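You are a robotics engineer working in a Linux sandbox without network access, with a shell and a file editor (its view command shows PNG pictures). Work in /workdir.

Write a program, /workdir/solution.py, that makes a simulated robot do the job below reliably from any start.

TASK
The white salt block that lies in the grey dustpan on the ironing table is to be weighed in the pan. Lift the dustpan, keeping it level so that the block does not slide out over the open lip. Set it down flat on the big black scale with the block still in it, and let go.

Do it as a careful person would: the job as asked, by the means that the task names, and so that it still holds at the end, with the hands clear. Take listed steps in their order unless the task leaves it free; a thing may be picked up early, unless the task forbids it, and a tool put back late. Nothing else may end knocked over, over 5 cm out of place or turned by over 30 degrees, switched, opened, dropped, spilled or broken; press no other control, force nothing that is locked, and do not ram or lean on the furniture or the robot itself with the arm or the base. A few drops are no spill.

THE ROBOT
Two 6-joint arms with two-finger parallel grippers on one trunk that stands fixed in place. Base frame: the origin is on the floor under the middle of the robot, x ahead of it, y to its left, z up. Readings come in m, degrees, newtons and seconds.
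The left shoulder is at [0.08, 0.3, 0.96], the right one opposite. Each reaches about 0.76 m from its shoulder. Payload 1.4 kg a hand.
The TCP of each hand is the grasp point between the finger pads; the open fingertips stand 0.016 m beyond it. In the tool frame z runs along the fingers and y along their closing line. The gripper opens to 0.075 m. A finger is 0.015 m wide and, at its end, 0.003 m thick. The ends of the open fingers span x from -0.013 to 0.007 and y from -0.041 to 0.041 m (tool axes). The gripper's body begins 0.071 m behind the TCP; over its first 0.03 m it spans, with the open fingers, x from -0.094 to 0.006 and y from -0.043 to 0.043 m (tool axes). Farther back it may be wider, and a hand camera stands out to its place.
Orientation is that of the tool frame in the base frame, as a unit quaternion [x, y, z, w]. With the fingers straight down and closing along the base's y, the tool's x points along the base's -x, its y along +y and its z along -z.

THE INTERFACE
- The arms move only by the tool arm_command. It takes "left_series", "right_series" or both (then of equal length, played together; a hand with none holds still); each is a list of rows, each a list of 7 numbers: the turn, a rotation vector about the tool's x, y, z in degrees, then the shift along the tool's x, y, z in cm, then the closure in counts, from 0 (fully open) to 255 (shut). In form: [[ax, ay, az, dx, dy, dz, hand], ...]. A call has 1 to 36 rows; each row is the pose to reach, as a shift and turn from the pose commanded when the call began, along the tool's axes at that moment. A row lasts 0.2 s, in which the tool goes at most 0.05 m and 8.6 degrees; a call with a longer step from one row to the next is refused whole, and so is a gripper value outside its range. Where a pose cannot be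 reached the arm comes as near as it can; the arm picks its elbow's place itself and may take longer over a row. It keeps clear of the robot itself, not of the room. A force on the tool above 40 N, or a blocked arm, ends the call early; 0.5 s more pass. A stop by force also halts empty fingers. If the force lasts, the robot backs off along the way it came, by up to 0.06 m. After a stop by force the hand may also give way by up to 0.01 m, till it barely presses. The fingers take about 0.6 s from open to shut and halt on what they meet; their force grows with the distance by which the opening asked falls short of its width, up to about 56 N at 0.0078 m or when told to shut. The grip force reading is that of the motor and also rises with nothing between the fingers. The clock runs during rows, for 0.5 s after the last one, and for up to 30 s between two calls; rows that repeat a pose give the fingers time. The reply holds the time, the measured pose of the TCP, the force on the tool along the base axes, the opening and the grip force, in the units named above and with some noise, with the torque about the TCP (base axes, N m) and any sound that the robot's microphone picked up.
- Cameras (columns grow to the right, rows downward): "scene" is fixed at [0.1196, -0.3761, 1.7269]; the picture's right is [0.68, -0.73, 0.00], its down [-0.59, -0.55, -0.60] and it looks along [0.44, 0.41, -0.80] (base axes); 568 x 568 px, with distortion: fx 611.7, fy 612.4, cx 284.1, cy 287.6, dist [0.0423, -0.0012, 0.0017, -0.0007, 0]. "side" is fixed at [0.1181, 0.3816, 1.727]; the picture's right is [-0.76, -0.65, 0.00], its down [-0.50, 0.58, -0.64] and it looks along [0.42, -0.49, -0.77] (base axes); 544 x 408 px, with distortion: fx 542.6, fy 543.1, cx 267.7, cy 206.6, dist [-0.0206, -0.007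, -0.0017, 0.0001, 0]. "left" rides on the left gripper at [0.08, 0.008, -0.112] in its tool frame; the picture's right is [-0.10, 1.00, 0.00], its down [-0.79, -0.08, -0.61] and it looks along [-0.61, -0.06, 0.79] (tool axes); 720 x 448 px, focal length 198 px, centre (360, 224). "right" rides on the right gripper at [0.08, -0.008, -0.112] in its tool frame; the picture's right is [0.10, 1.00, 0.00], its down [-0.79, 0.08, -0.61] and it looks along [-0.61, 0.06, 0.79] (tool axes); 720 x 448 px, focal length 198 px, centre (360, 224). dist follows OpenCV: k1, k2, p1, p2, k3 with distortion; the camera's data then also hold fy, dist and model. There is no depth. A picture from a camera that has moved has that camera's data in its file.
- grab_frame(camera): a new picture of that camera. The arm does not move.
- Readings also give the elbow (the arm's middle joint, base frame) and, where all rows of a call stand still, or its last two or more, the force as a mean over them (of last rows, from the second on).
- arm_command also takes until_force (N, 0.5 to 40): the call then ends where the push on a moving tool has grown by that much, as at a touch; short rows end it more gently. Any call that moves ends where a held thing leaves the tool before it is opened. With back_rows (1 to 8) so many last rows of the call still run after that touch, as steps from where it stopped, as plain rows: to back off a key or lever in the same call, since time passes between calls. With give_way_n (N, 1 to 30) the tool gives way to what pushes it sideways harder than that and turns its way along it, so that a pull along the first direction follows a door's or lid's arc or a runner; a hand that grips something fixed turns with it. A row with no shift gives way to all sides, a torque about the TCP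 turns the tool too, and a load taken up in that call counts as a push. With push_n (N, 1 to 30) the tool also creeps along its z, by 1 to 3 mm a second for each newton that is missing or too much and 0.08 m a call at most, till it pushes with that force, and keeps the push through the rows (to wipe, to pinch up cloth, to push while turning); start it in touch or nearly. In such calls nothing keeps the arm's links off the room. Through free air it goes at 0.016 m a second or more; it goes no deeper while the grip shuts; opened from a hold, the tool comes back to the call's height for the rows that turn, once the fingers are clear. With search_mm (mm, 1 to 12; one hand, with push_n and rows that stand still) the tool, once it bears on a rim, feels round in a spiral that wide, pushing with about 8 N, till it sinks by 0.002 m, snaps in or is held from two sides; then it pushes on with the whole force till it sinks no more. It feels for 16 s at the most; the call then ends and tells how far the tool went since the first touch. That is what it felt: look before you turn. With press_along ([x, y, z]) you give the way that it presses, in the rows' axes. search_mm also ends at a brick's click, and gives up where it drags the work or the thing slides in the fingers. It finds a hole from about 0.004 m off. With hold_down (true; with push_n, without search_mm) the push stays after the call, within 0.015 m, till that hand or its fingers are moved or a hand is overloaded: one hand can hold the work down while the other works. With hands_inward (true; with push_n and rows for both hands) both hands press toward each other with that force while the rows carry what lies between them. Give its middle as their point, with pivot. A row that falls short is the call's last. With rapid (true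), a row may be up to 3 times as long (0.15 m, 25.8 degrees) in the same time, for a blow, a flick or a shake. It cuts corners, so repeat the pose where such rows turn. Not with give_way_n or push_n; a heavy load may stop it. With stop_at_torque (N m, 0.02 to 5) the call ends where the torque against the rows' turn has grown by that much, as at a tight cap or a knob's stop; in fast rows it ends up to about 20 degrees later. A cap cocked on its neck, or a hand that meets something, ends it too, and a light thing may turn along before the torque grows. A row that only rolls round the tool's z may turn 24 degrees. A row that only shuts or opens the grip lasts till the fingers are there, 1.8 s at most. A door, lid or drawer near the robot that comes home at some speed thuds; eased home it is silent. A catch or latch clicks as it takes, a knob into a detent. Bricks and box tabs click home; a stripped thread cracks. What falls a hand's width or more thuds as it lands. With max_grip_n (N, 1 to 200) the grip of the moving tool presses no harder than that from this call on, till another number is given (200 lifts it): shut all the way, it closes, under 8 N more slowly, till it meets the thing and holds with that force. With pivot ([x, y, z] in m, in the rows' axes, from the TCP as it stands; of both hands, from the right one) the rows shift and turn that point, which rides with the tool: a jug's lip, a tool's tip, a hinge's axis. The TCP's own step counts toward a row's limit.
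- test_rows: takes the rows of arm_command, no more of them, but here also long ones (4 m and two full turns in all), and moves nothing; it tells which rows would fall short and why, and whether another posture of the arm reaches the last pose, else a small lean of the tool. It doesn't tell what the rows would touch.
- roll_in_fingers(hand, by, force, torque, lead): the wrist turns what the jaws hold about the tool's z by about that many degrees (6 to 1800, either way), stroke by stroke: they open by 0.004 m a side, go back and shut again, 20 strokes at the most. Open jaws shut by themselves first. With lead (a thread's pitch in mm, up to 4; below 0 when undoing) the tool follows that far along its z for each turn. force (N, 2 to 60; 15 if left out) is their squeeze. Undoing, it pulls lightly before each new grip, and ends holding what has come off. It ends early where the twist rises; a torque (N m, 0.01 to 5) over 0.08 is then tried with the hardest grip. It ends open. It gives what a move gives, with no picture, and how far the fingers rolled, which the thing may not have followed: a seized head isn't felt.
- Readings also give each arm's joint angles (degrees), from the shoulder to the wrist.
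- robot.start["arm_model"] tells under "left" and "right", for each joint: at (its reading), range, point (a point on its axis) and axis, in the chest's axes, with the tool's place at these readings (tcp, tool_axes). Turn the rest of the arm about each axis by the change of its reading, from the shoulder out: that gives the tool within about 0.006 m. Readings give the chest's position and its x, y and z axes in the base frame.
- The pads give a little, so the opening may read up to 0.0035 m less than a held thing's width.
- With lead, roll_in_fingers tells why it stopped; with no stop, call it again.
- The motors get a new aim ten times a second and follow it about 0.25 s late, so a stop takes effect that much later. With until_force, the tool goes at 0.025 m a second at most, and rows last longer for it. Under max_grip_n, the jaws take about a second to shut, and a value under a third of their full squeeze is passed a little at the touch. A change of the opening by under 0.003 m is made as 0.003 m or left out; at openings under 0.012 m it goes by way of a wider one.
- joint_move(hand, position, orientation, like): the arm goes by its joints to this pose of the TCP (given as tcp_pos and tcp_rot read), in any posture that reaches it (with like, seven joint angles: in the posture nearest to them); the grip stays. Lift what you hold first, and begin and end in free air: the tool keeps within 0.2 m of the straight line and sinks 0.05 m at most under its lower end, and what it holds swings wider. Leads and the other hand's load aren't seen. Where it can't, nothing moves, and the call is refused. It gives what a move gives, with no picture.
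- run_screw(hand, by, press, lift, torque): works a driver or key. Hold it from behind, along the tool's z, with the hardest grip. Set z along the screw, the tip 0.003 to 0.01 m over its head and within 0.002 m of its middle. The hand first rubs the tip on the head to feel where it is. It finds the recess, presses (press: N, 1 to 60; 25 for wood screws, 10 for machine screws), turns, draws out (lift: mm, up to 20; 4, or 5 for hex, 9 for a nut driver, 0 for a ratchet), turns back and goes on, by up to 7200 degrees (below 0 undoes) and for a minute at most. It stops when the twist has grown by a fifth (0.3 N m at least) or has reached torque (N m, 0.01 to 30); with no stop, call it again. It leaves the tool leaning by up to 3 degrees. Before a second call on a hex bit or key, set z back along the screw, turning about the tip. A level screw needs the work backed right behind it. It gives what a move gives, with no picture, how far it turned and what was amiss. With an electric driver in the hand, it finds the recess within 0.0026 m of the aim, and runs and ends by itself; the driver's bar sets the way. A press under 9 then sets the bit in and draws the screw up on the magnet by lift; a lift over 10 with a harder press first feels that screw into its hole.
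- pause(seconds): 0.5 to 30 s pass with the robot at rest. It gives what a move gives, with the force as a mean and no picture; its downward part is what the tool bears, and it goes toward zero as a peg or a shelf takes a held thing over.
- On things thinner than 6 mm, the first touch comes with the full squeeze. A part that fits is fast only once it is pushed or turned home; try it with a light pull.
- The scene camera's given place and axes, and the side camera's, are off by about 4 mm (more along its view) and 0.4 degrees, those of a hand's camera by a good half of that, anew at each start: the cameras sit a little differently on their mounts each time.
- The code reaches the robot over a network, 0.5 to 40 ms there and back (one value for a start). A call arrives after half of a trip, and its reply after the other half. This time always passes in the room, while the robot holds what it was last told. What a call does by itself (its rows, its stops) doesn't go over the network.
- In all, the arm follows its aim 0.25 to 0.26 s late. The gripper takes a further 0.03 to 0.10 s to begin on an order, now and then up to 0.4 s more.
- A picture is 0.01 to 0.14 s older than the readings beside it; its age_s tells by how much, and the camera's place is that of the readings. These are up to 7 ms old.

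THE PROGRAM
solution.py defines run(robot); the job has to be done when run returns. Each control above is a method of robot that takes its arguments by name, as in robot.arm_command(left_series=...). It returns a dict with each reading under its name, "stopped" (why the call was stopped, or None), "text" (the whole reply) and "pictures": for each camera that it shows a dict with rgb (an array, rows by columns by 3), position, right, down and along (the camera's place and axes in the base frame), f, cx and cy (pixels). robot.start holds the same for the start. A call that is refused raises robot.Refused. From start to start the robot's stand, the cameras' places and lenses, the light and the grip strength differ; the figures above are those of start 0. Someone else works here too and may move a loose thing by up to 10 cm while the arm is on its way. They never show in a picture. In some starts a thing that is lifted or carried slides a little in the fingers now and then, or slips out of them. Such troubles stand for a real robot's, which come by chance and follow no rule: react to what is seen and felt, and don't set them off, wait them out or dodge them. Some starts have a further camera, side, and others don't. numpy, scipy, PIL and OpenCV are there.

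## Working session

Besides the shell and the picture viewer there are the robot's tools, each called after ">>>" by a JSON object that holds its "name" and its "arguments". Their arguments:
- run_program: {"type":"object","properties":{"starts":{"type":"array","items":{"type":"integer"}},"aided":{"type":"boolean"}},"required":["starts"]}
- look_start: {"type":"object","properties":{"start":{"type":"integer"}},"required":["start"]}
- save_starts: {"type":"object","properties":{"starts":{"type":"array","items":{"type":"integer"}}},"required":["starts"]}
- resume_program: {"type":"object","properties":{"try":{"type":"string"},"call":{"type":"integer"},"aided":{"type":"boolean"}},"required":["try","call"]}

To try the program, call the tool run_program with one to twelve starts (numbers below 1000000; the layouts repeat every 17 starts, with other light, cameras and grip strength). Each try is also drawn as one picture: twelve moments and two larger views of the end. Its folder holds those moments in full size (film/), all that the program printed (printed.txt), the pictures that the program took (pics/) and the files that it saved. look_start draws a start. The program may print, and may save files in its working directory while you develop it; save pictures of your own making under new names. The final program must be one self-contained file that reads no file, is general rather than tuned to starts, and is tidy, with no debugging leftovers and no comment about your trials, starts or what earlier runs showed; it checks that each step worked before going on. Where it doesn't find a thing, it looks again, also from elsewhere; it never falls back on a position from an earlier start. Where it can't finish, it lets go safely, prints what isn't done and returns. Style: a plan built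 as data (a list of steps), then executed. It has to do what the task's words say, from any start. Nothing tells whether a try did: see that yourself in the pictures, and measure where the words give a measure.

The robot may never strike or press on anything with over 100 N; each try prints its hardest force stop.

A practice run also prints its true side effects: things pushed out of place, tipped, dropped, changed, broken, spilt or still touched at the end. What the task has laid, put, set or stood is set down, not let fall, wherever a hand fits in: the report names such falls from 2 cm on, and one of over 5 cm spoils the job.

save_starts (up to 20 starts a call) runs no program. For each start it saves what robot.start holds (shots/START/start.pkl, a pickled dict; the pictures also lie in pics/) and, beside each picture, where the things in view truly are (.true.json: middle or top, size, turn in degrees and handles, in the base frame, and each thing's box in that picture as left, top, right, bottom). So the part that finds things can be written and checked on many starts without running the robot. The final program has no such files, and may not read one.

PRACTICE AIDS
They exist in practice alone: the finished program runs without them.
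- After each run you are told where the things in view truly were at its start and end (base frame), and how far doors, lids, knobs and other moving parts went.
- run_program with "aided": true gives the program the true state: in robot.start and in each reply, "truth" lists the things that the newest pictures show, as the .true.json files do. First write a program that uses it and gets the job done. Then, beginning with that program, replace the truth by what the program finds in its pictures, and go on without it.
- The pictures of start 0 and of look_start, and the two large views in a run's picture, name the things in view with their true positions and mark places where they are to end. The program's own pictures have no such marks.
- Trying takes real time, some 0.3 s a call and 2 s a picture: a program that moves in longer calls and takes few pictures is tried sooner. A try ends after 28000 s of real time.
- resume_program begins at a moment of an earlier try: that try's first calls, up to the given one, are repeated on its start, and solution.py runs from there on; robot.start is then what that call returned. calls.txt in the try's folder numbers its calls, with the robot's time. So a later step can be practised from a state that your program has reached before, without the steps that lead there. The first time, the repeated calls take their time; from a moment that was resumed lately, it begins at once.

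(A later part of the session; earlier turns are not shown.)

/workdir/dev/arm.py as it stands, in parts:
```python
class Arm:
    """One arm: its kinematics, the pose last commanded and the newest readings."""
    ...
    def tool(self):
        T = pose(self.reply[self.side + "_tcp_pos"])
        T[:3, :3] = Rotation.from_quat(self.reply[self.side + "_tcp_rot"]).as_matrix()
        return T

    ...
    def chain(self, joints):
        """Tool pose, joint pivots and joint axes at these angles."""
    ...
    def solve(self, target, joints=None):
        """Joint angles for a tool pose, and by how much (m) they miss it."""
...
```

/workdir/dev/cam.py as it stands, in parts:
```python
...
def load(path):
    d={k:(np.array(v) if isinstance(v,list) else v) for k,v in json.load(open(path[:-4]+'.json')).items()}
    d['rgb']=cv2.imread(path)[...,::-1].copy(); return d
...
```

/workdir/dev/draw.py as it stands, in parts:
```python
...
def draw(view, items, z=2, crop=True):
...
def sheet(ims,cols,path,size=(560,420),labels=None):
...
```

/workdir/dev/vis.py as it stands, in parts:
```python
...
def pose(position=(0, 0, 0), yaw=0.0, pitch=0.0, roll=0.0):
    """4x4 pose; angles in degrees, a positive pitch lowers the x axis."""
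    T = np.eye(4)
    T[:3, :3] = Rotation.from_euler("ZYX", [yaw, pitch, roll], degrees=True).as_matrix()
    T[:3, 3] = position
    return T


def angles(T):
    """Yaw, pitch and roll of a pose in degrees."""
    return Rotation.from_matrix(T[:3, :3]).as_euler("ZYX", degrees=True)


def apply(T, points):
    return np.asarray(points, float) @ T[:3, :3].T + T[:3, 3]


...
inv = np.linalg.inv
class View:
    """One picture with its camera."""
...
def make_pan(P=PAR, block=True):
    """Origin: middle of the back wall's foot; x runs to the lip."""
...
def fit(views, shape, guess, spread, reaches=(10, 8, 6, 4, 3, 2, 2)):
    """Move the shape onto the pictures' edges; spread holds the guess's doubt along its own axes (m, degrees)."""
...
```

>>> {"name": "run_program", "arguments": {"starts": [0,10], "aided": true}}

```text
start 0: the program ran to its end; ended at 41 s after 51 calls; force stops 0; side effects: none; picture: runs/006_start0/film.png
truly, at the start (base frame, m): dustpan middle [0.522, -0.17, 0.918], turned 0.0 degrees; bathroom scale pan top [0.552, 0.17, 0.91], turned 90.0 degrees; clothes peg jaw middle [0.545, 0.455, 0.889], turned to -0.0 degrees (shut 0.0, open 17.0); salt block middle [0.56, -0.17, 0.912], turned 90.0 degrees; bathroom scale middle [0.57, 0.17, 0.898], turned 90.0 degrees; clothes peg middle [0.564, 0.449, 0.889], turned -92.0 degrees; clothes peg jaw middle [0.572, 0.452, 0.889], turned to -0.0 degrees (shut 0.0, open 17.0); clothes peg middle [0.593, 0.442, 0.889], turned -91.0 degrees; clothes peg jaw middle [0.601, 0.445, 0.889], turned to -0.0 degrees (shut 0.0, open 17.0); clothes peg jaw middle [0.545, 0.539, 0.889], turned to -0.0 degrees (shut 0.0, open 17.0); clothes peg middle [0.62, 0.439, 0.889], turned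 -87.0 degrees; clothes peg middle [0.564, 0.533, 0.889], turned -93.0 degrees; peg box middle [0.608, 0.48, 0.9], turned -90.0 degrees; clothes peg jaw middle [0.628, 0.443, 0.889], turned to -0.0 degrees (shut 0.0, open 17.0); clothes peg jaw middle [0.573, 0.536, 0.889], turned to -0.0 degrees (shut 0.0, open 17.0); clothes peg middle [0.592, 0.53, 0.889], turned -92.0 degrees
truly, at the end (base frame, m): dustpan middle [0.482, 0.174, 0.942], turned 1.0 degrees; bathroom scale pan top [0.552, 0.17, 0.91], turned 90.0 degrees; salt block middle [0.52, 0.174, 0.936], turned 91.0 degrees; bathroom scale middle [0.57, 0.17, 0.898], turned 90.0 degrees; clothes peg jaw middle [0.545, 0.455, 0.889], turned to -0.0 degrees (shut 0.0, open 17.0); clothes peg middle [0.564, 0.449, 0.889], turned -92.0 degrees; clothes peg jaw middle [0.572, 0.452, 0.889], turned to -0.0 degrees (shut 0.0, open 17.0); clothes peg middle [0.593, 0.442, 0.889], turned -91.0 degrees; clothes peg jaw middle [0.601, 0.445, 0.889], turned to -0.0 degrees (shut 0.0, open 17.0); clothes peg middle [0.62, 0.439, 0.889], turned -87.0 degrees; clothes peg jaw middle [0.628, 0.443, 0.889], turned to -0.0 degrees (shut 0.0, open 17.0); peg box middle [0.608, 0.48, 0.9], turned -90.0 degrees; clothes peg middle [0.648, 0.447, 0.889], turned -90.0 degrees; clothes peg jaw middle [0.656, 0.451, 0.889], turned to -0.0 degrees (shut 0.0, open 17.0); clothes peg jaw middle [0.545, 0.539, 0.889], turned to -0.0 degrees (shut 0.0, open 17.0); powder scale tare button middle [0.502, 0.675, 0.899], slid to -0.0 (shut 0.0, open 0.002)
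truly, parts that move: clothes peg jaw turns from 0 (shut) to 17 (open) degrees: -0 at the start, -0 to -0 on the way, -0 at the end; clothes peg jaw turns from 0 (shut) to 17 (open) degrees: -0 at the start, -0 to -0 on the way, -0 at the end; clothes peg jaw turns from 0 (shut) to 17 (open) degrees: -0 at the start, -0 to -0 on the way, -0 at the end; clothes peg jaw turns from 0 (shut) to 17 (open) degrees: -0 at the start, -0 to -0 on the way, -0 at the end; clothes peg jaw turns from 0 (shut) to 17 (open) degrees: -0 at the start, -0 to -0 on the way, -0 at the end; clothes peg jaw turns from 0 (shut) to 17 (open) degrees: -0 at the start, -0 to -0 on the way, -0 at the end; powder scale tare button slides from 0 (shut) to 2 (open) mm: -0 at the start, -0 to -0 on the way, -0 at the end; clothes peg jaw turns from 0 (shut) to 17 (open) degrees: -0 at the start, -0 to -0 on the way, -0 at the end
 -12.1] [-1.4  3.1  0.4] dq [  0.1  -2.7  -2.5 -10.    2.5  -0.5] F [-0.2, -1.3, -7.4] 0.0215 55.9  
trim 25.2 [ 0.4592 -0.1712  0.947 ] e [ 2.6  0.8 -2.7] [-0.4 -0.   0.2] dq [ 0.1 -2.7 -2.5 -9.9  2.5 -0. ] F [0.5, -0.1, -7.7] 0.0215 55.5  
     pan [ 0.4836 -0.1716  0.9213] [-0.1 -1.1  2. ] 0.64 in [-0.0239  0.0013  0.0261] lean 50.6 true ([0.522, -0.17, 0.958], 1, [0.922, 0.994])
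carry 27.2 [ 0.4555 -0.0871  0.9571] e [ 8.  -0.5  7.4] [-1.2 -2.6  0.8] dq [-0.  -2.  -2.4 -8.5  3.6  0.1] F [-6.4, -5.7, -8.8] 0.0215 56.2  
     pan [ 0.4811 -0.087   0.9325] [ 0.7 -3.7  1.2] 0.66 in [-0.0239  0.0008  0.0262] lean 50.6 true ([0.517, -0.084, 0.972], 4, [0.926, 1.018])
carry 29.3 [ 0.4449 -0.0038  0.9574] e [ 6.6 -2.6  7.7] [-0.6 -2.5  0.5] dq [ 0.2 -1.9 -2.8 -6.6  4.8  0.6] F [-3.4, -6.5, -8.0] 0.0215 56.0  
     pan [ 0.4713 -0.0037  0.9325] [ 0.6 -3.8  2.1] 0.67 in [-0.0247  0.0012  0.0266] lean 50.4 true ([0.507, -0.001, 0.971], 4, [0.926, 1.015])
carry 31.3 [0.4336 0.0833 0.9572] e [ 4.4 -0.9  7.5] [-0.  -1.5  0.1] dq [ 0.3 -1.8 -2.7 -5.8  6.   0.8] F [-5.9, -12.5, -8.9] 0.0217 56.3  
     pan [0.4571 0.0834 0.9287] [ 0.4 -0.6  2.5] 0.7 in [-0.0231  0.0013  0.0287] lean 52.5 true ([0.495, 0.087, 0.964], 1, [0.926, 1.001])
carry 33.4 [0.4235 0.1718 0.9553] e [3.5 2.2 5.6] [ 0.5 -1.  -0.2] dq [ 0.1 -2.  -2.5 -5.   6.5  0.3] F [-6.2, -16.9, -10.4] 0.0217 56.3  
     pan [0.4468 0.1722 0.927 ] [-0.1 -0.3  3.3] 0.71 in [-0.0232  0.0012  0.0284] lean 52.4 true ([0.485, 0.177, 0.96], 2, [0.922, 0.997])
down 35.5 [0.4262 0.1687 0.9381] e [ 6.2 -0.9  9.4] [-0.5 -2.3 -0.9] dq [ 0.1 -3.1  0.2 -5.8  4.4  0.9] F [5.3, 13.4, -0.3] 0.0217 55.5  
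     pan [0.4502 0.1682 0.9095] [-0.7 -1.3  1.9] 0.69 in [-0.0233  0.0011  0.0291] lean 52.7 true ([0.486, 0.174, 0.944], 2, [0.905, 0.982])
unload 38.6 [0.4212 0.1673 0.9364] e [-0.2 -2.3  6.4] [-0.8 -1.1 -0.2] dq [-0.2  0.5  0.1 -0.4 -1.4  0.5] F [-4.9, -10.0, -2.3] 0.0217 56.7  
     pan [0.4445 0.1666 0.9068] [-0.1  1.3  1.5] 0.65 in [-0.0239  0.0014  0.029 ] lean 51.1 true ([0.482, 0.174, 0.942], 0, [0.91, 0.974])
open 40.2 [0.4214 0.1688 0.9357] e [ 0.  -0.8  5.7] [-0.4 -0.6  0.2] dq [-0.1  0.   0.9 -0.7 -0.6  0.5] F [-3.9, -5.8, -1.1] 0.0576 0.0  
 41.3 [0.4193 0.1667 0.9657] e [  7.9  -2.1 -50. ] [ 0.8 -0.4 -0.1] dq [ 0.8 -5.9  2.   3.4  0.3 -0.2] F [-2.1, -3.4, -0.6] 0.0576 0.1  short
     pan [0.4423 0.1679 0.9074] [0.  2.4 1.6] 0.78 in [-0.0253  0.0004  0.0573] lean 52.1 true ([0.482, 0.174, 0.942], 0, [0.91, 0.974])

start 10: the program ran to its end; ended at 45 s after 51 calls; force stops 0; side effects: none; picture: runs/006_start10/film.png
truly, at the start (base frame, m): dustpan middle [0.472, -0.22, 0.918], turned 0.0 degrees; bathroom scale pan top [0.502, 0.12, 0.91], turned 90.0 degrees; clothes peg middle [0.486, 0.401, 0.889], turned -89.0 degrees; salt block middle [0.51, -0.22, 0.912], turned 90.0 degrees; clothes peg jaw middle [0.495, 0.405, 0.889], turned to -0.0 degrees (shut 0.0, open 17.0); clothes peg middle [0.514, 0.399, 0.889], turned -92.0 degrees; clothes peg jaw middle [0.522, 0.402, 0.889], turned to -0.0 degrees (shut 0.0, open 17.0); clothes peg middle [0.543, 0.392, 0.889], turned -91.0 degrees; clothes peg middle [0.487, 0.485, 0.889], turned -88.0 degrees; clothes peg jaw middle [0.551, 0.395, 0.889], turned to -0.0 degrees (shut 0.0, open 17.0); clothes peg jaw middle [0.495, 0.489, 0.889], turned to -0.0 degrees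 (shut 0.0, open 17.0); bathroom scale middle [0.52, 0.12, 0.898], turned 90.0 degrees; clothes peg middle [0.57, 0.389, 0.889], turned -87.0 degrees; clothes peg middle [0.514, 0.483, 0.889], turned -93.0 degrees; peg box middle [0.558, 0.43, 0.9], turned -90.0 degrees; clothes peg jaw middle [0.523, 0.486, 0.889], turned to -0.0 degrees (shut 0.0, open 17.0)
truly, at the end (base frame, m): dustpan middle [0.472, -0.22, 0.918], turned 0.0 degrees; bathroom scale pan top [0.502, 0.12, 0.91], turned 90.0 degrees; bathroom scale middle [0.52, 0.12, 0.898], turned 90.0 degrees; salt block middle [0.551, -0.199, 0.913], turned 85.0 degrees; clothes peg middle [0.487, 0.485, 0.889], turned -88.0 degrees; clothes peg jaw middle [0.495, 0.489, 0.889], turned to -0.0 degrees (shut 0.0, open 17.0); powder scale tare button middle [0.452, 0.625, 0.899], slid to -0.0 (shut 0.0, open 0.002); peg box middle [0.558, 0.43, 0.9], turned -90.0 degrees; steam cleaner switch middle [0.782, 0.168, 0.93], slid to 0.0 (shut 0.0, open 0.016); steam cleaner steam button middle [0.848, 0.088, 1.027], slid to -0.0 (shut 0.0, open 0.003); clothes peg middle [0.57, 0.479, 0.889], turned -87.0 degrees; clothes peg jaw middle [0.579, 0.483, 0.889], turned to -0.0 degrees (shut 0.0, open 17.0); steam cleaner cap middle [0.848, 0.16, 1.024], turned -90.0 degrees; clothes peg middle [0.597, 0.485, 0.889], turned -93.0 degrees; clothes peg middle [0.598, 0.397, 0.889], turned -90.0 degrees; powder scale middle [0.538, 0.68, 0.889], turned -90.0 degrees
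truly, parts that move: clothes peg jaw turns from 0 (shut) to 17 (open) degrees: -0 at the start, -0 to -0 on the way, -0 at the end; clothes peg jaw turns from 0 (shut) to 17 (open) degrees: -0 at the start, -0 to -0 on the way, -0 at the end; clothes peg jaw turns from 0 (shut) to 17 (open) degrees: -0 at the start, -0 to -0 on the way, -0 at the end; clothes peg jaw turns from 0 (shut) to 17 (open) degrees: -0 at the start, -0 to -0 on the way, -0 at the end; clothes peg jaw turns from 0 (shut) to 17 (open) degrees: -0 at the start, -0 to -0 on the way, -0 at the end; clothes peg jaw turns from 0 (shut) to 17 (open) degrees: -0 at the start, -0 to -0 on the way, -0 at the end; powder scale tare button slides from 0 (shut) to 2 (open) mm: -0 at the start, -0 to -0 on the way, -0 at the end; clothes peg jaw turns from 0 (shut) to 17 (open) degrees: -0 at the start, -0 to -0 on the way, -0 at the end
.9] dq [ 0.   0.8  0.4  0.5 -0.5 -0.4] F [-0.1, -0.8, 0.8] 0.0 38.3  
trim 28.8 [ 0.5645 -0.1293  1.021 ] e [-1.2  0.8 -2.8] [-0.2  0.3  0.4] dq [ 0.   0.9 -0.2  0.6 -0.3 -0.3] F [-3.7, -2.5, -0.3] 0.0 37.8  
     pan [ 0.5878 -0.1328  0.9826] [-16.1  -5.3  -4.7] 0.36 in [-0.0197 -0.0064  0.04  ] lean 53.0 true ([0.472, -0.22, 0.918], 0, [0.886, 0.95])
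carry 30.9 [ 0.5198 -0.067   1.0113] e [  1.8  -0.1 -12.5] [-0.2  1.5  0.9] dq [ 0.4  0.3 -0.3  1.2  1.   0.7] F [0.1, -0.6, 0.3] 0.0 38.4  
     pan [ 0.5382 -0.067   0.9714] [-16.3  -5.6  -2.6] 0.31 in [-0.0137 -0.007   0.0412] lean 51.7 true ([0.472, -0.22, 0.918], 0, [0.886, 0.95])
carry 33.0 [ 0.4693 -0.0072  1.0212] e [-1.  -3.5 -2.6] [-0.6  0.3 -0. ] dq [ 0.3  0.6 -0.  -0.1  0.6  0.1] F [-5.2, -10.6, -4.1] 0.0 38.2  
     pan [ 0.4907 -0.008   0.9792] [-17.6  -7.3  -2.5] 0.4 in [-0.0151 -0.0077  0.044 ] lean 51.2 true ([0.472, -0.22, 0.918], 0, [0.886, 0.95])
carry 35.2 [0.4239 0.0582 1.0231] e [ 1.3 -1.3 -0.7] [-0.3 -0.3  0.6] dq [ 0.3  0.7 -0.2 -0.1  0.7  0.1] F [-2.3, -8.1, -3.0] 0.0 38.0  
     pan [0.4408 0.0593 0.9907] [-15.6  -8.3  -0.4] 0.28 in [-0.0112 -0.0058  0.0343] lean 50.8 true ([0.472, -0.22, 0.918], 0, [0.886, 0.95])
carry 36.6 [0.4119 0.0877 1.0259] e [ 37.  -35.    2.1] [ 3.  -1.8  0.5] dq [ 5.3  0.7  0.5 -1.7  0.8  8.5] F [-2.6, -8.1, -2.7] 0.0 38.1  short
     pan [0.4286 0.0921 0.993 ] [-16.2  -8.6   3.8] 0.31 in [-0.0098 -0.0066  0.0353] lean 51.1 true ([0.472, -0.22, 0.918], 0, [0.886, 0.95])
down 38.5 [0.3994 0.0888 1.0009] e [ 24.5 -33.9  -1.9] [-1.4  0.4  1.3] dq [ 7.5  1.4  0.  -4.8  0.9 11.3] F [2.8, 6.5, 1.2] 0.0 37.4  short
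     pan [0.4176 0.0875 0.9703] [-14.8  -8.9  -2.6] 0.28 in [-0.013  -0.0049  0.0328] lean 49.8 true ([0.472, -0.22, 0.918], 0, [0.886, 0.95])
unload 41.0 [0.4237 0.0612 1.0076] e [ 46.8 -60.9   3.9] [ 0.1 -1.1  1. ] dq [  7.8  21.5 -40.   15.5   0.9  12.7] F [-1.5, -1.4, -1.3] 0.0 38.2  
     pan [0.4418 0.0626 0.9665] [-16.4  -4.6  -1.1] 0.37 in [-0.0136 -0.0073  0.0421] lean 52.1 true ([0.472, -0.22, 0.918], 0, [0.886, 0.95])
open 42.9 [0.4234 0.0605 1.0107] e [ 46.5 -61.6   7. ] [ 0.5 -1.1  0.9] dq [  7.9  21.8 -40.   15.2   1.2  12.7] F [-0.9, -2.0, -2.1] 0.0577 0.1  
 44.8 [0.4593 0.0004 1.1032] e [ 45.9 -60.1  12.5] [ 1.3 -1.8  1.2] dq [  9.   19.4 -34.1  13.9   3.6  13.2] F [1.3, 2.3, 1.6] 0.0577 0.0  
     pan [0.4403 0.0623 0.9745] [-17.2  -5.7  -1.9] 0.26 in [ 0.0489 -0.0577  0.1227] lean 52.3 true ([0.472, -0.22, 0.918], 0, [0.886, 0.95])
```

```bash
cd /workdir; for d in $(ls -d runs/* | tail -2); do echo $d; cat $d/printed.txt; done
```

```text
runs/006_start0
 5.1 [0.1797 0.4582 0.9787] e [-0.3 -1.8 -1.3] [-0.   0.1 -0.3] dq [-0.3  0.3 -0.6  0.2 -0.   0.1] F [1.5, -0.9, -0.1] 0.075 0.1  
 9.9 [ 0.425  -0.1723  1.0923] e [-3.  -2.3  0.8] [0.4 0.3 0.1] dq [ 0.4  0.4 -0.3 -0.4  0.8  0.4] F [1.2, 0.0, 0.3] 0.075 0.0  
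     pan [ 0.4732 -0.1667  0.8757] [-1.   2.1  1.3] 0.72 in [-0.056  -0.0015  0.2148] lean 31.7 true ([0.522, -0.17, 0.918], 0, [0.886, 0.95])
 14.1 [ 0.4555 -0.1685  0.9723] e [ 0.7  0.1 -2.7] [ 0.4  0.7 -0.2] dq [ 0.3 -0.6  0.4 -0.4  0.4 -0.3] F [2.8, 1.7, 1.1] 0.057 0.1  
     pan [ 0.4771 -0.1688  0.8801] [0.  2.2 2. ] 0.63 in [-0.0252  0.0034  0.0912] lean 49.4 true ([0.522, -0.17, 0.918], 0, [0.886, 0.95])
 16.7 [ 0.4576 -0.1685  0.9157] e [1.3 1.3 6.2] [ 0.2 -0.4 -0.4] dq [-0.2  0.4  0.9 -0.9 -0.5 -0.4] F [0.3, 0.4, 1.1] 0.057 0.1  
     pan [ 0.4805 -0.1716  0.8791] [-0.4  1.2  2. ] 0.64 in [-0.0237  0.0041  0.0359] lean 49.4 true ([0.522, -0.17, 0.918], 0, [0.886, 0.95])
 17.5 [ 0.4584 -0.1721  0.9073] e [-0.7  0.3 -0.9] [-0.  -0.   0.3] dq [-0.2  0.5  0.4 -0.6 -0.2 -0.2] F [0.5, 1.2, 1.2] 0.057 0.1  
 19.0 [ 0.458 -0.172  0.906] e [-1.1  0.4 -2.2] [-0.   0.1  0.3] dq [-0.2  0.3  0.5 -0.6 -0.2 -0.2] F [-1.5, 0.1, 0.4] 0.0215 56.0  
     pan [ 0.4819 -0.1727  0.8792] [-0.3  0.9  1.7] 0.66 in [-0.0244  0.0013  0.0264] lean 49.6 true ([0.522, -0.17, 0.918], 0, [0.886, 0.95])
lift 22.5 [ 0.4395 -0.1775  0.9278] e [-17.1  -5.5 -21.9] [-1.4  5.8  0.1] dq [ 0.2 -3.  -2.4 -6.4  2.4 -0.5] F [1.5, 0.0, -8.3] 0.0215 55.8  
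     pan [ 0.4612 -0.1779  0.8992] [-0.2  5.   1.3] 0.68 in [-0.0241  0.0009  0.0266] lean 50.9 true ([0.504, -0.177, 0.932], 4, [0.886, 0.978])
trim 24.1 [ 0.4491 -0.1744  0.9376] e [ -7.5  -2.4 -12.1] [-1.4  3.1  0.4] dq [  0.1  -2.7  -2.5 -10.    2.5  -0.5] F [-0.2, -1.3, -7.4] 0.0215 55.9  
trim 25.2 [ 0.4592 -0.1712  0.947 ] e [ 2.6  0.8 -2.7] [-0.4 -0.   0.2] dq [ 0.1 -2.7 -2.5 -9.9  2.5 -0. ] F [0.5, -0.1, -7.7] 0.0215 55.5  
     pan [ 0.4836 -0.1716  0.9213] [-0.1 -1.1  2. ] 0.64 in [-0.0239  0.0013  0.0261] lean 50.6 true ([0.522, -0.17, 0.958], 1, [0.922, 0.994])
carry 27.2 [ 0.4555 -0.0871  0.9571] e [ 8.  -0.5  7.4] [-1.2 -2.6  0.8] dq [-0.  -2.  -2.4 -8.5  3.6  0.1] F [-6.4, -5.7, -8.8] 0.0215 56.2  
     pan [ 0.4811 -0.087   0.9325] [ 0.7 -3.7  1.2] 0.66 in [-0.0239  0.0008  0.0262] lean 50.6 true ([0.517, -0.084, 0.972], 4, [0.926, 1.018])
carry 29.3 [ 0.4449 -0.0038  0.9574] e [ 6.6 -2.6  7.7] [-0.6 -2.5  0.5] dq [ 0.2 -1.9 -2.8 -6.6  4.8  0.6] F [-3.4, -6.5, -8.0] 0.0215 56.0  
     pan [ 0.4713 -0.0037  0.9325] [ 0.6 -3.8  2.1] 0.67 in [-0.0247  0.0012  0.0266] lean 50.4 true ([0.507, -0.001, 0.971], 4, [0.926, 1.015])
carry 31.3 [0.4336 0.0833 0.9572] e [ 4.4 -0.9  7.5] [-0.  -1.5  0.1] dq [ 0.3 -1.8 -2.7 -5.8  6.   0.8] F [-5.9, -12.5, -8.9] 0.0217 56.3  
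     pan [0.4571 0.0834 0.9287] [ 0.4 -0.6  2.5] 0.7 in [-0.0231  0.0013  0.0287] lean 52.5 true ([0.495, 0.087, 0.964], 1, [0.926, 1.001])
carry 33.4 [0.4235 0.1718 0.9553] e [3.5 2.2 5.6] [ 0.5 -1.  -0.2] dq [ 0.1 -2.  -2.5 -5.   6.5  0.3] F [-6.2, -16.9, -10.4] 0.0217 56.3  
     pan [0.4468 0.1722 0.927 ] [-0.1 -0.3  3.3] 0.71 in [-0.0232  0.0012  0.0284] lean 52.4 true ([0.485, 0.177, 0.96], 2, [0.922, 0.997])
down 35.5 [0.4262 0.1687 0.9381] e [ 6.2 -0.9  9.4] [-0.5 -2.3 -0.9] dq [ 0.1 -3.1  0.2 -5.8  4.4  0.9] F [5.3, 13.4, -0.3] 0.0217 55.5  
     pan [0.4502 0.1682 0.9095] [-0.7 -1.3  1.9] 0.69 in [-0.0233  0.0011  0.0291] lean 52.7 true ([0.486, 0.174, 0.944], 2, [0.905, 0.982])
unload 38.6 [0.4212 0.1673 0.9364] e [-0.2 -2.3  6.4] [-0.8 -1.1 -0.2] dq [-0.2  0.5  0.1 -0.4 -1.4  0.5] F [-4.9, -10.0, -2.3] 0.0217 56.7  
     pan [0.4445 0.1666 0.9068] [-0.1  1.3  1.5] 0.65 in [-0.0239  0.0014  0.029 ] lean 51.1 true ([0.482, 0.174, 0.942], 0, [0.91, 0.974])
open 40.2 [0.4214 0.1688 0.9357] e [ 0.  -0.8  5.7] [-0.4 -0.6  0.2] dq [-0.1  0.   0.9 -0.7 -0.6  0.5] F [-3.9, -5.8, -1.1] 0.0576 0.0  
 41.3 [0.4193 0.1667 0.9657] e [  7.9  -2.1 -50. ] [ 0.8 -0.4 -0.1] dq [ 0.8 -5.9  2.   3.4  0.3 -0.2] F [-2.1, -3.4, -0.6] 0.0576 0.1  short
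     pan [0.4423 0.1679 0.9074] [0.  2.4 1.6] 0.78 in [-0.0253  0.0004  0.0573] lean 52.1 true ([0.482, 0.174, 0.942], 0, [0.91, 0.974])
runs/006_start10
 5.1 [0.1792 0.4589 0.9794] e [-0.8 -1.1 -0.6] [-0.1  0.2 -0.2] dq [-0.2  0.2 -0.3 -0.1 -0.1  0.1] F [0.7, -1.0, -1.7] 0.075 0.1  
 9.5 [ 0.3761 -0.2217  1.0857] e [-1.9 -1.7 -5.8] [-0.3  1.4  0.1] dq [ 0.4 -0.3 -0.7 -0.3  0.3  0.2] F [-0.3, 0.8, -3.5] 0.075 0.1  
     pan [ 0.4771 -0.2126  0.9038] [-5.8 -4.7 -1.9] 0.51 in [-0.0842 -0.0253  0.1888] lean 23.8 true ([0.472, -0.22, 0.918], 0, [0.886, 0.95])
 13.8 [ 0.4469 -0.2076  1.0028] e [-0.6 -1.2  2.6] [ 0.3 -0.1  0.2] dq [ 0.3  0.6  0.1 -0.3  0.5 -0. ] F [1.2, -0.3, 1.4] 0.057 0.1  
     pan [ 0.5839 -0.1314  0.9242] [-17.7  -1.3  -1. ] 0.5 in [-0.1055 -0.1158  0.0789] lean 53.2 true ([0.472, -0.22, 0.918], 0, [0.886, 0.95])
 18.2 [ 0.572  -0.1253  0.9799] e [ 9.5 -1.3 27.6] [ 0.5 -4.6 -0.2] dq [ 0.2  2.2  0.1  3.  -1.2  1.3] F [-7.8, -5.8, 2.0] 0.057 0.1  
     pan [ 0.5825 -0.1349  0.9365] [-18.3  -2.8  -2.4] 0.31 in [-0.0109  0.004   0.0442] lean 52.8 true ([0.472, -0.22, 0.918], 0, [0.886, 0.95])
 19.2 [ 0.566  -0.1262  0.9754] e [ 5.3  0.3 11.4] [ 0.4 -2.  -0.9] dq [ 0.2  2.7  1.1  3.1 -2.3  0.9] F [-4.9, -4.2, 5.2] 0.057 0.2  
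 20.9 [ 0.5677 -0.1307  0.9797] e [ 7.  -4.2 15.7] [-0.4 -3.1 -1.9] dq [ 0.2  2.7  1.4  3.2 -4.   0.8] F [-3.0, -2.6, 5.7] 0.0 37.7  
     pan [ 0.5857 -0.1306  0.9391] [-17.6  -3.8  -2. ] 0.39 in [-0.0144 -0.007   0.0414] lean 51.9 true ([0.472, -0.22, 0.918], 0, [0.886, 0.95])
lift 25.9 [ 0.5729 -0.1358  1.0564] e [ 7.2 -5.7 32.6] [ 1.  -5.4 -2.4] dq [ 0.2 -0.6 -0.2  0.2  0.5 -0.1] F [1.5, 0.5, -0.2] 0.0 38.0  
     pan [ 0.6059 -0.1379  1.0114] [-20.1 -10.5   0.7] 0.28 in [-0.023  -0.0088  0.0501] lean 53.0 true ([0.472, -0.22, 0.918], 0, [0.886, 0.95])
trim 27.7 [ 0.5654 -0.1316  1.0404] e [-0.3 -1.5 16.6] [ 0.6 -2.1 -0.9] dq [ 0.   0.8  0.4  0.5 -0.5 -0.4] F [-0.1, -0.8, 0.8] 0.0 38.3  
trim 28.8 [ 0.5645 -0.1293  1.021 ] e [-1.2  0.8 -2.8] [-0.2  0.3  0.4] dq [ 0.   0.9 -0.2  0.6 -0.3 -0.3] F [-3.7, -2.5, -0.3] 0.0 37.8  
     pan [ 0.5878 -0.1328  0.9826] [-16.1  -5.3  -4.7] 0.36 in [-0.0197 -0.0064  0.04  ] lean 53.0 true ([0.472, -0.22, 0.918], 0, [0.886, 0.95])
carry 30.9 [ 0.5198 -0.067   1.0113] e [  1.8  -0.1 -12.5] [-0.2  1.5  0.9] dq [ 0.4  0.3 -0.3  1.2  1.   0.7] F [0.1, -0.6, 0.3] 0.0 38.4  
     pan [ 0.5382 -0.067   0.9714] [-16.3  -5.6  -2.6] 0.31 in [-0.0137 -0.007   0.0412] lean 51.7 true ([0.472, -0.22, 0.918], 0, [0.886, 0.95])
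carry 33.0 [ 0.4693 -0.0072  1.0212] e [-1.  -3.5 -2.6] [-0.6  0.3 -0. ] dq [ 0.3  0.6 -0.  -0.1  0.6  0.1] F [-5.2, -10.6, -4.1] 0.0 38.2  
     pan [ 0.4907 -0.008   0.9792] [-17.6  -7.3  -2.5] 0.4 in [-0.0151 -0.0077  0.044 ] lean 51.2 true ([0.472, -0.22, 0.918], 0, [0.886, 0.95])
carry 35.2 [0.4239 0.0582 1.0231] e [ 1.3 -1.3 -0.7] [-0.3 -0.3  0.6] dq [ 0.3  0.7 -0.2 -0.1  0.7  0.1] F [-2.3, -8.1, -3.0] 0.0 38.0  
     pan [0.4408 0.0593 0.9907] [-15.6  -8.3  -0.4] 0.28 in [-0.0112 -0.0058  0.0343] lean 50.8 true ([0.472, -0.22, 0.918], 0, [0.886, 0.95])
carry 36.6 [0.4119 0.0877 1.0259] e [ 37.  -35.    2.1] [ 3.  -1.8  0.5] dq [ 5.3  0.7  0.5 -1.7  0.8  8.5] F [-2.6, -8.1, -2.7] 0.0 38.1  short
     pan [0.4286 0.0921 0.993 ] [-16.2  -8.6   3.8] 0.31 in [-0.0098 -0.0066  0.0353] lean 51.1 true ([0.472, -0.22, 0.918], 0, [0.886, 0.95])
down 38.5 [0.3994 0.0888 1.0009] e [ 24.5 -33.9  -1.9] [-1.4  0.4  1.3] dq [ 7.5  1.4  0.  -4.8  0.9 11.3] F [2.8, 6.5, 1.2] 0.0 37.4  short
     pan [0.4176 0.0875 0.9703] [-14.8  -8.9  -2.6] 0.28 in [-0.013  -0.0049  0.0328] lean 49.8 true ([0.472, -0.22, 0.918], 0, [0.886, 0.95])
unload 41.0 [0.4237 0.0612 1.0076] e [ 46.8 -60.9   3.9] [ 0.1 -1.1  1. ] dq [  7.8  21.5 -40.   15.5   0.9  12.7] F [-1.5, -1.4, -1.3] 0.0 38.2  
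     pan [0.4418 0.0626 0.9665] [-16.4  -4.6  -1.1] 0.37 in [-0.0136 -0.0073  0.0421] lean 52.1 true ([0.472, -0.22, 0.918], 0, [0.886, 0.95])
open 42.9 [0.4234 0.0605 1.0107] e [ 46.5 -61.6   7. ] [ 0.5 -1.1  0.9] dq [  7.9  21.8 -40.   15.2   1.2  12.7] F [-0.9, -2.0, -2.1] 0.0577 0.1  
 44.8 [0.4593 0.0004 1.1032] e [ 45.9 -60.1  12.5] [ 1.3 -1.8  1.2] dq [  9.   19.4 -34.1  13.9   3.6  13.2] F [1.3, 2.3, 1.6] 0.0577 0.0  
     pan [0.4403 0.0623 0.9745] [-17.2  -5.7  -1.9] 0.26 in [ 0.0489 -0.0577  0.1227] lean 52.3 true ([0.472, -0.22, 0.918], 0, [0.886, 0.95])
```

```bash
cd /workdir; cat > dev/t3.py <<'E'
import sys,time; sys.path.insert(0,'dev')
import pickle; from draw import *
np.set_printoptions(precision=4,suppress=True)
PAN=make_pan(); ims=[]
L,s=pickle.load(open('runs/006_start10/log.pkl','rb'))
for e in L[:2]:
    v=View(e['pics']['right']); T,sc=fit([v],PAN,pose([.428,-.22,.886]),[.02,.02,.02,5,5,5],(20,16,12,10,8,6,4,3,2,2)); print(T[:3,3],angles(T),sc)
    ims.append(draw(v,[(PAN,e['pan']),(PAN,T)],2,False))
L,s=pickle.load(open('runs/006_start0/log.pkl','rb'))
for e in L:
    if e['tag'] in('up','carry','off'): v=View(e['pics']['right']); ims.append(draw(v,[(PAN,e['pan'])],2,False))
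sheet(ims,2,'dev/v.png',(800,498))
E
python3 dev/t3.py
```

```text
[ 0.4438 -0.2229  0.9009] [ -1.2518 -10.3898   2.5095] 0.36989244363259577
[ 0.4254 -0.2252  0.8913] [ 2.7707 -3.846   1.065 ] 0.1736197690058826
```

View /workdir/dev/v.png

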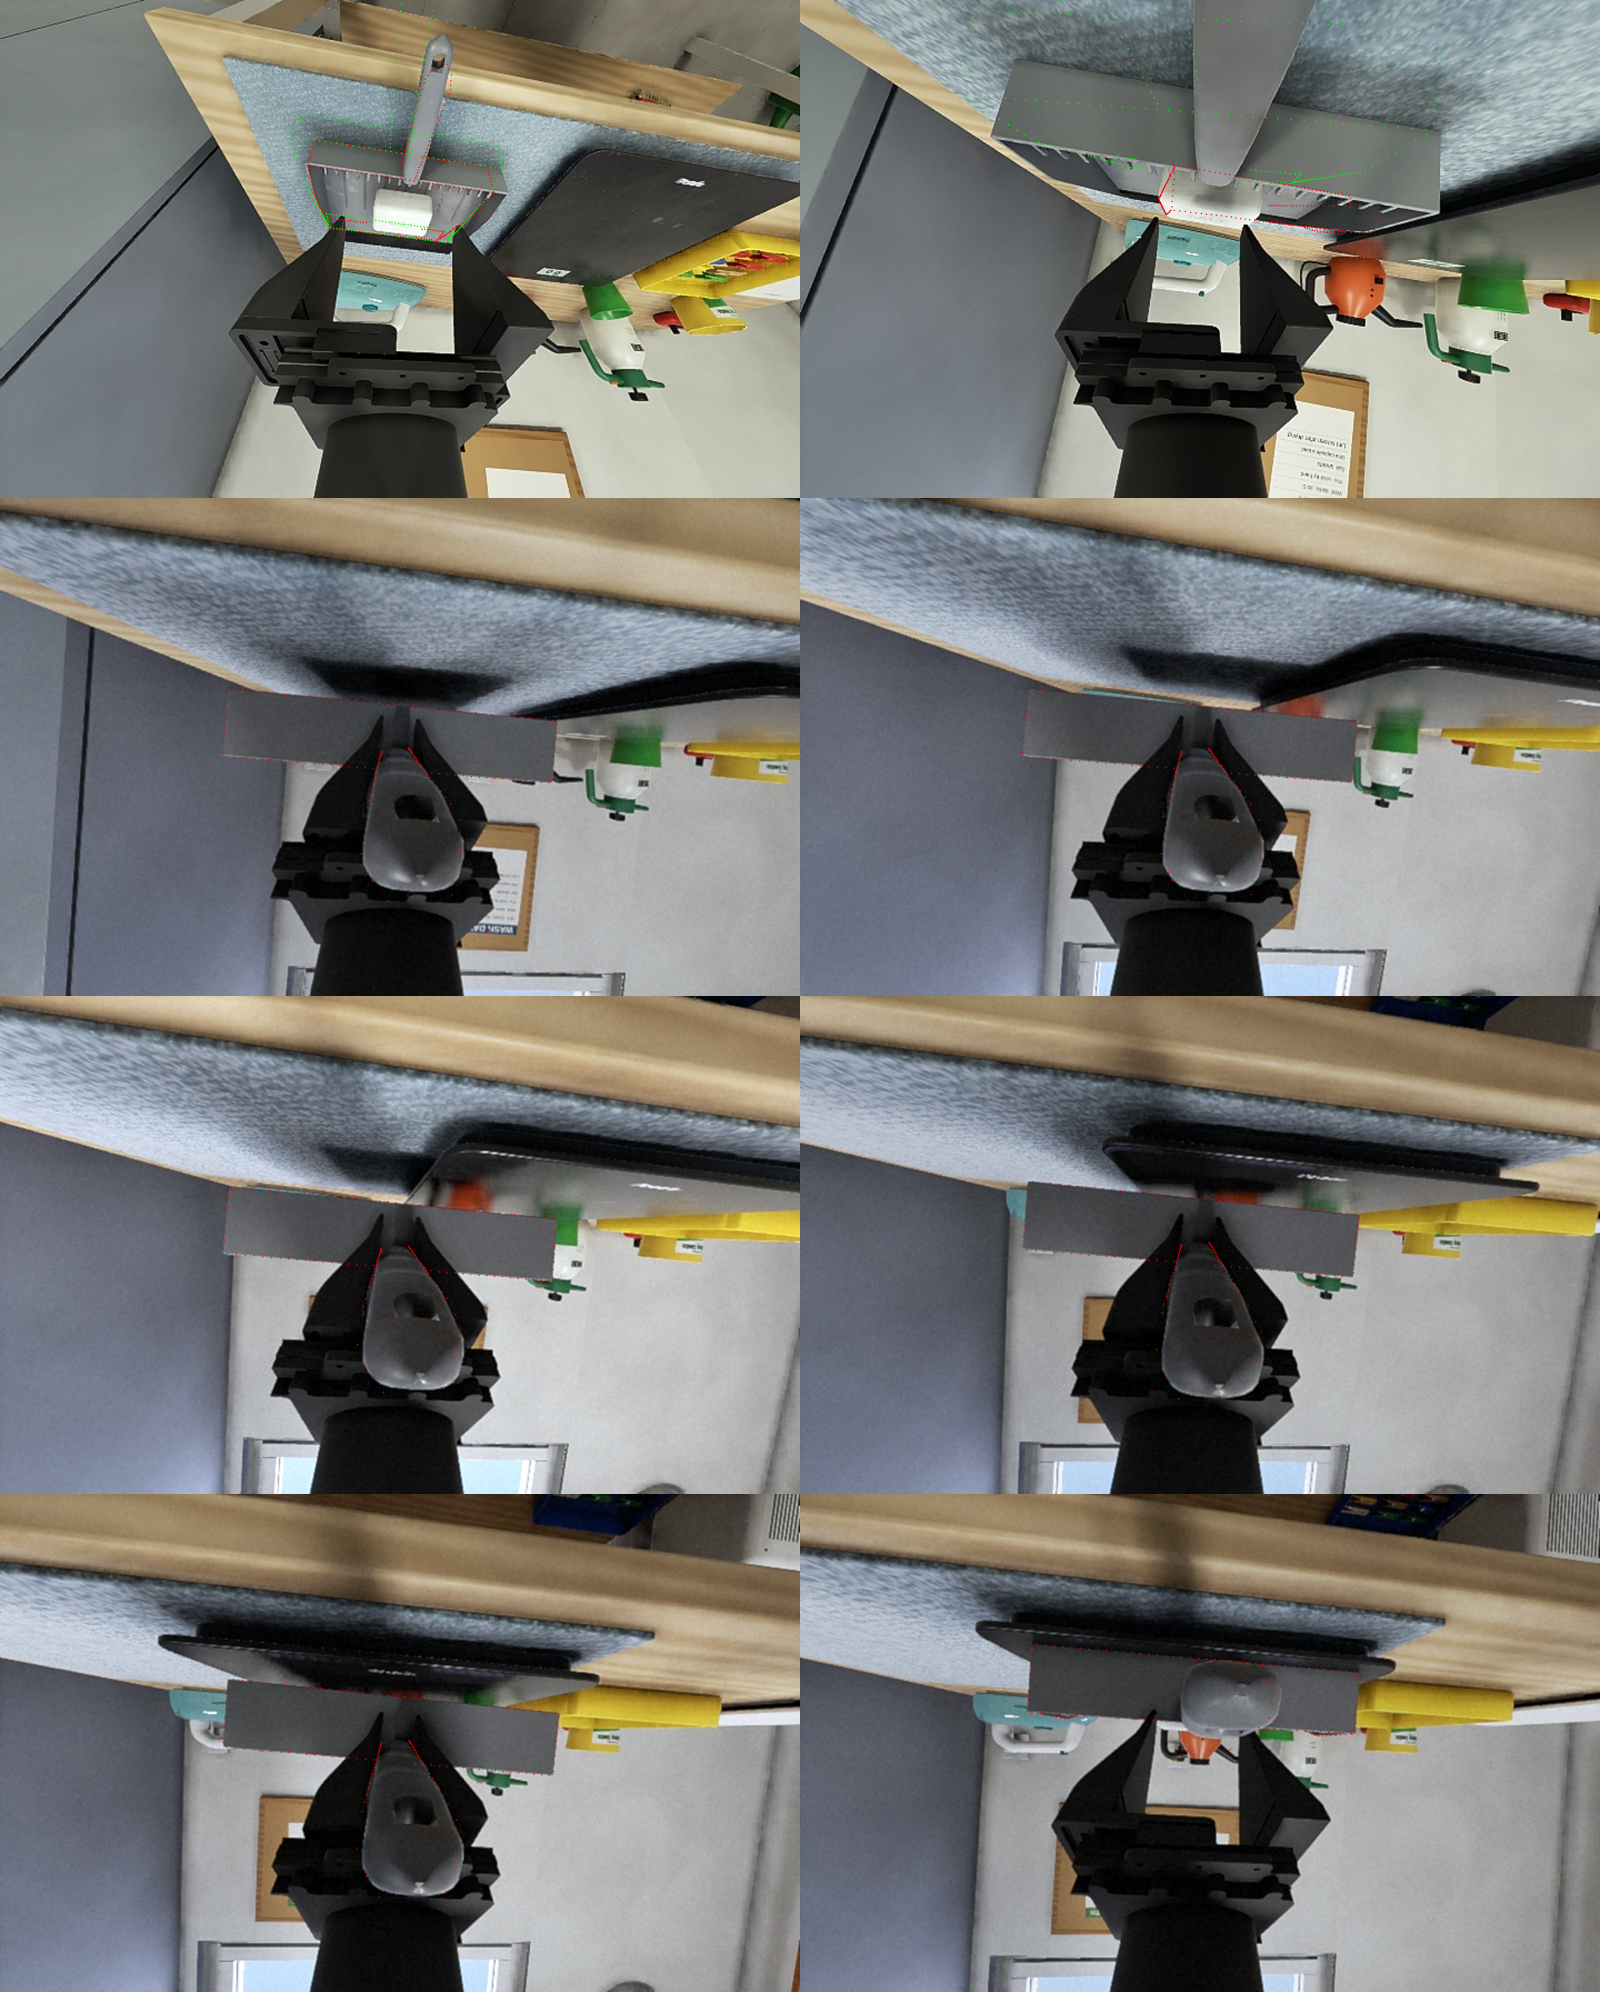

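```bash
cd /workdir; cat > dev/t4.py <<'E'
import sys,time,types; sys.path.insert(0,'dev')
import pickle; from draw import *
exec(open('dev/arm.py').read())
np.set_printoptions(precision=3,suppress=True,linewidth=160)
PAN=make_pan(); ims=[]
L,s=pickle.load(open('runs/006_start10/log.pkl','rb'))
A=Arm(types.SimpleNamespace(start=s),'right')
for e in L[:2]:
    A.reply=e['reply']; w=A.chain(A.joints)[1][3]
    v=View(e['pics']['right']); res=[]
    for p in range(-14,15,2):
      for y in (-4,0,4):
        res.append(fit([v],PAN,pose(w,y,p)@pose(-w)@pose([.428,-.22,.886]),[.02,.02,.02,5,5,5]))
    T,sc=max(res,key=lambda a:a[1]); print(T[:3,3],angles(T),sc, 'tcp true-read', apply(pose([.428,-.22,.886])@inv(T),A.tool[:3,3])-A.tool[:3,3])
    ims.append(draw(v,[(PAN,T)],3))
L,s=pickle.load(open('runs/006_start0/log.pkl','rb'))
A=Arm(types.SimpleNamespace(start=s),'right')
for e in L:
    if e['tag'] in('up','carry','off','grip'):
        A.reply=e['reply']; T,piv,ax=A.chain(A.joints); dq=A.solve(e['command'])[0]-A.joints
        print(e['tag'],dq,np.degrees(np.sum(ax*np.cross(apply(e['pan'],[.075,0,.025])-piv,[0,0,5.5]),1)/[80,80,80,10,10,10]))
        t=e['truth']['dustpan']; print('   true',t['centre'],t['tilt'],t['foot_top_z'], e['truth'].get('salt block',{}).get('centre'))
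        for c in('scene','side'):
            v=View(e['pics'][c]); T,sc=max((fit([v],PAN,pose([0,dy,.005])@e['pan']@pose(pitch=dp,roll=-2),[.01,.01,.01,4,4,4]) for dp in(-3,0,3) for dy in (-.006,0,.006)),key=lambda a:a[1]); print('   ',c,T[:3,3],angles(T),round(sc,2))
            if e['tag'] in('carry','off') : ims.append(draw(v,[(PAN,T)],3))
sheet(ims,3,'dev/v.png',(600,460))
E
python3 dev/t4.py
```

```text
[ 0.465 -0.207  0.916] [ -2.525 -10.887   1.296] 0.7179818070182097 tcp true-read [-0.003 -0.013 -0.016]
[ 0.464 -0.228  0.91 ] [ -3.732 -10.603   2.276] 0.4252127928636255 tcp true-read [-0.02   0.01  -0.023]
grip [-0.208  0.337  0.52  -0.639 -0.22  -0.188] [ 0.    -1.923 -1.796 -7.418  1.531 -0.055]
   true [0.522, -0.17, 0.918] 0 [0.886, 0.95] [0.56, -0.17, 0.912]
    scene [ 0.481 -0.176  0.878] [ 0.068 -0.779  0.033] 0.6
    side [ 0.478 -0.172  0.877] [-0.378  0.81  -0.221] 0.65
up [ 0.094 -2.734 -2.517 -9.941  2.459 -0.043] [ 0.    -1.924 -1.886 -7.68   1.554 -0.051]
   true [0.522, -0.17, 0.958] 1 [0.922, 0.994] [0.56, -0.17, 0.953]
    scene [ 0.481 -0.176  0.917] [ 0.45  -2.159 -0.059] 0.6
    side [ 0.478 -0.172  0.918] [ 0.122 -0.751 -0.028] 0.62
carry [-0.002 -2.035 -2.439 -8.485  3.571  0.074] [ 0.    -1.989 -1.83  -7.125  2.483 -0.017]
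   true [0.517, -0.084, 0.972] 4 [0.926, 1.018] [0.556, -0.083, 0.969]
    scene [ 0.473 -0.093  0.939] [ 1.597 -4.475 -0.5  ] 0.61
    side [ 0.472 -0.085  0.932] [ 1.576 -4.603 -0.213] 0.69
carry [ 0.158 -1.862 -2.803 -6.552  4.822  0.617] [ 0.    -2.079 -1.737 -6.223  3.368 -0.04 ]
   true [0.507, -0.001, 0.971] 4 [0.926, 1.015] [0.545, 0.0, 0.968]
    scene [ 0.464 -0.008  0.936] [ 1.17  -4.424  0.407] 0.6
    side [ 0.462 -0.001  0.931] [ 1.219 -4.461  0.315] 0.67
carry [ 0.263 -1.781 -2.683 -5.796  5.953  0.772] [ 0.    -2.225 -1.648 -5.288  4.056 -0.027]
   true [0.495, 0.087, 0.964] 1 [0.926, 1.001] [0.533, 0.088, 0.959]
    scene [0.45  0.079 0.931] [ 1.093 -1.367  1.108] 0.65
    side [0.448 0.088 0.928] [ 1.074 -1.364  1.325] 0.67
carry [ 0.124 -1.982 -2.474 -4.965  6.506  0.282] [ 0.    -2.423 -1.534 -4.524  4.625 -0.042]
   true [0.485, 0.177, 0.96] 2 [0.922, 0.997] [0.523, 0.178, 0.955]
    scene [0.441 0.169 0.927] [ 0.587 -0.982  1.899] 0.64
    side [0.434 0.179 0.932] [ 0.401 -0.573  1.347] 0.66
off [ 0.828 -5.937  2.     3.379  0.299 -0.198] [ 0.    -2.412 -1.486 -4.464  4.519 -0.014]
   true [0.482, 0.174, 0.942] 0 [0.91, 0.974] [0.52, 0.174, 0.936]
    scene [0.439 0.166 0.906] [-0.067 -0.519 -0.737] 0.64
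    side [0.433 0.175 0.916] [ 0.044  1.463 -0.563] 0.65
```

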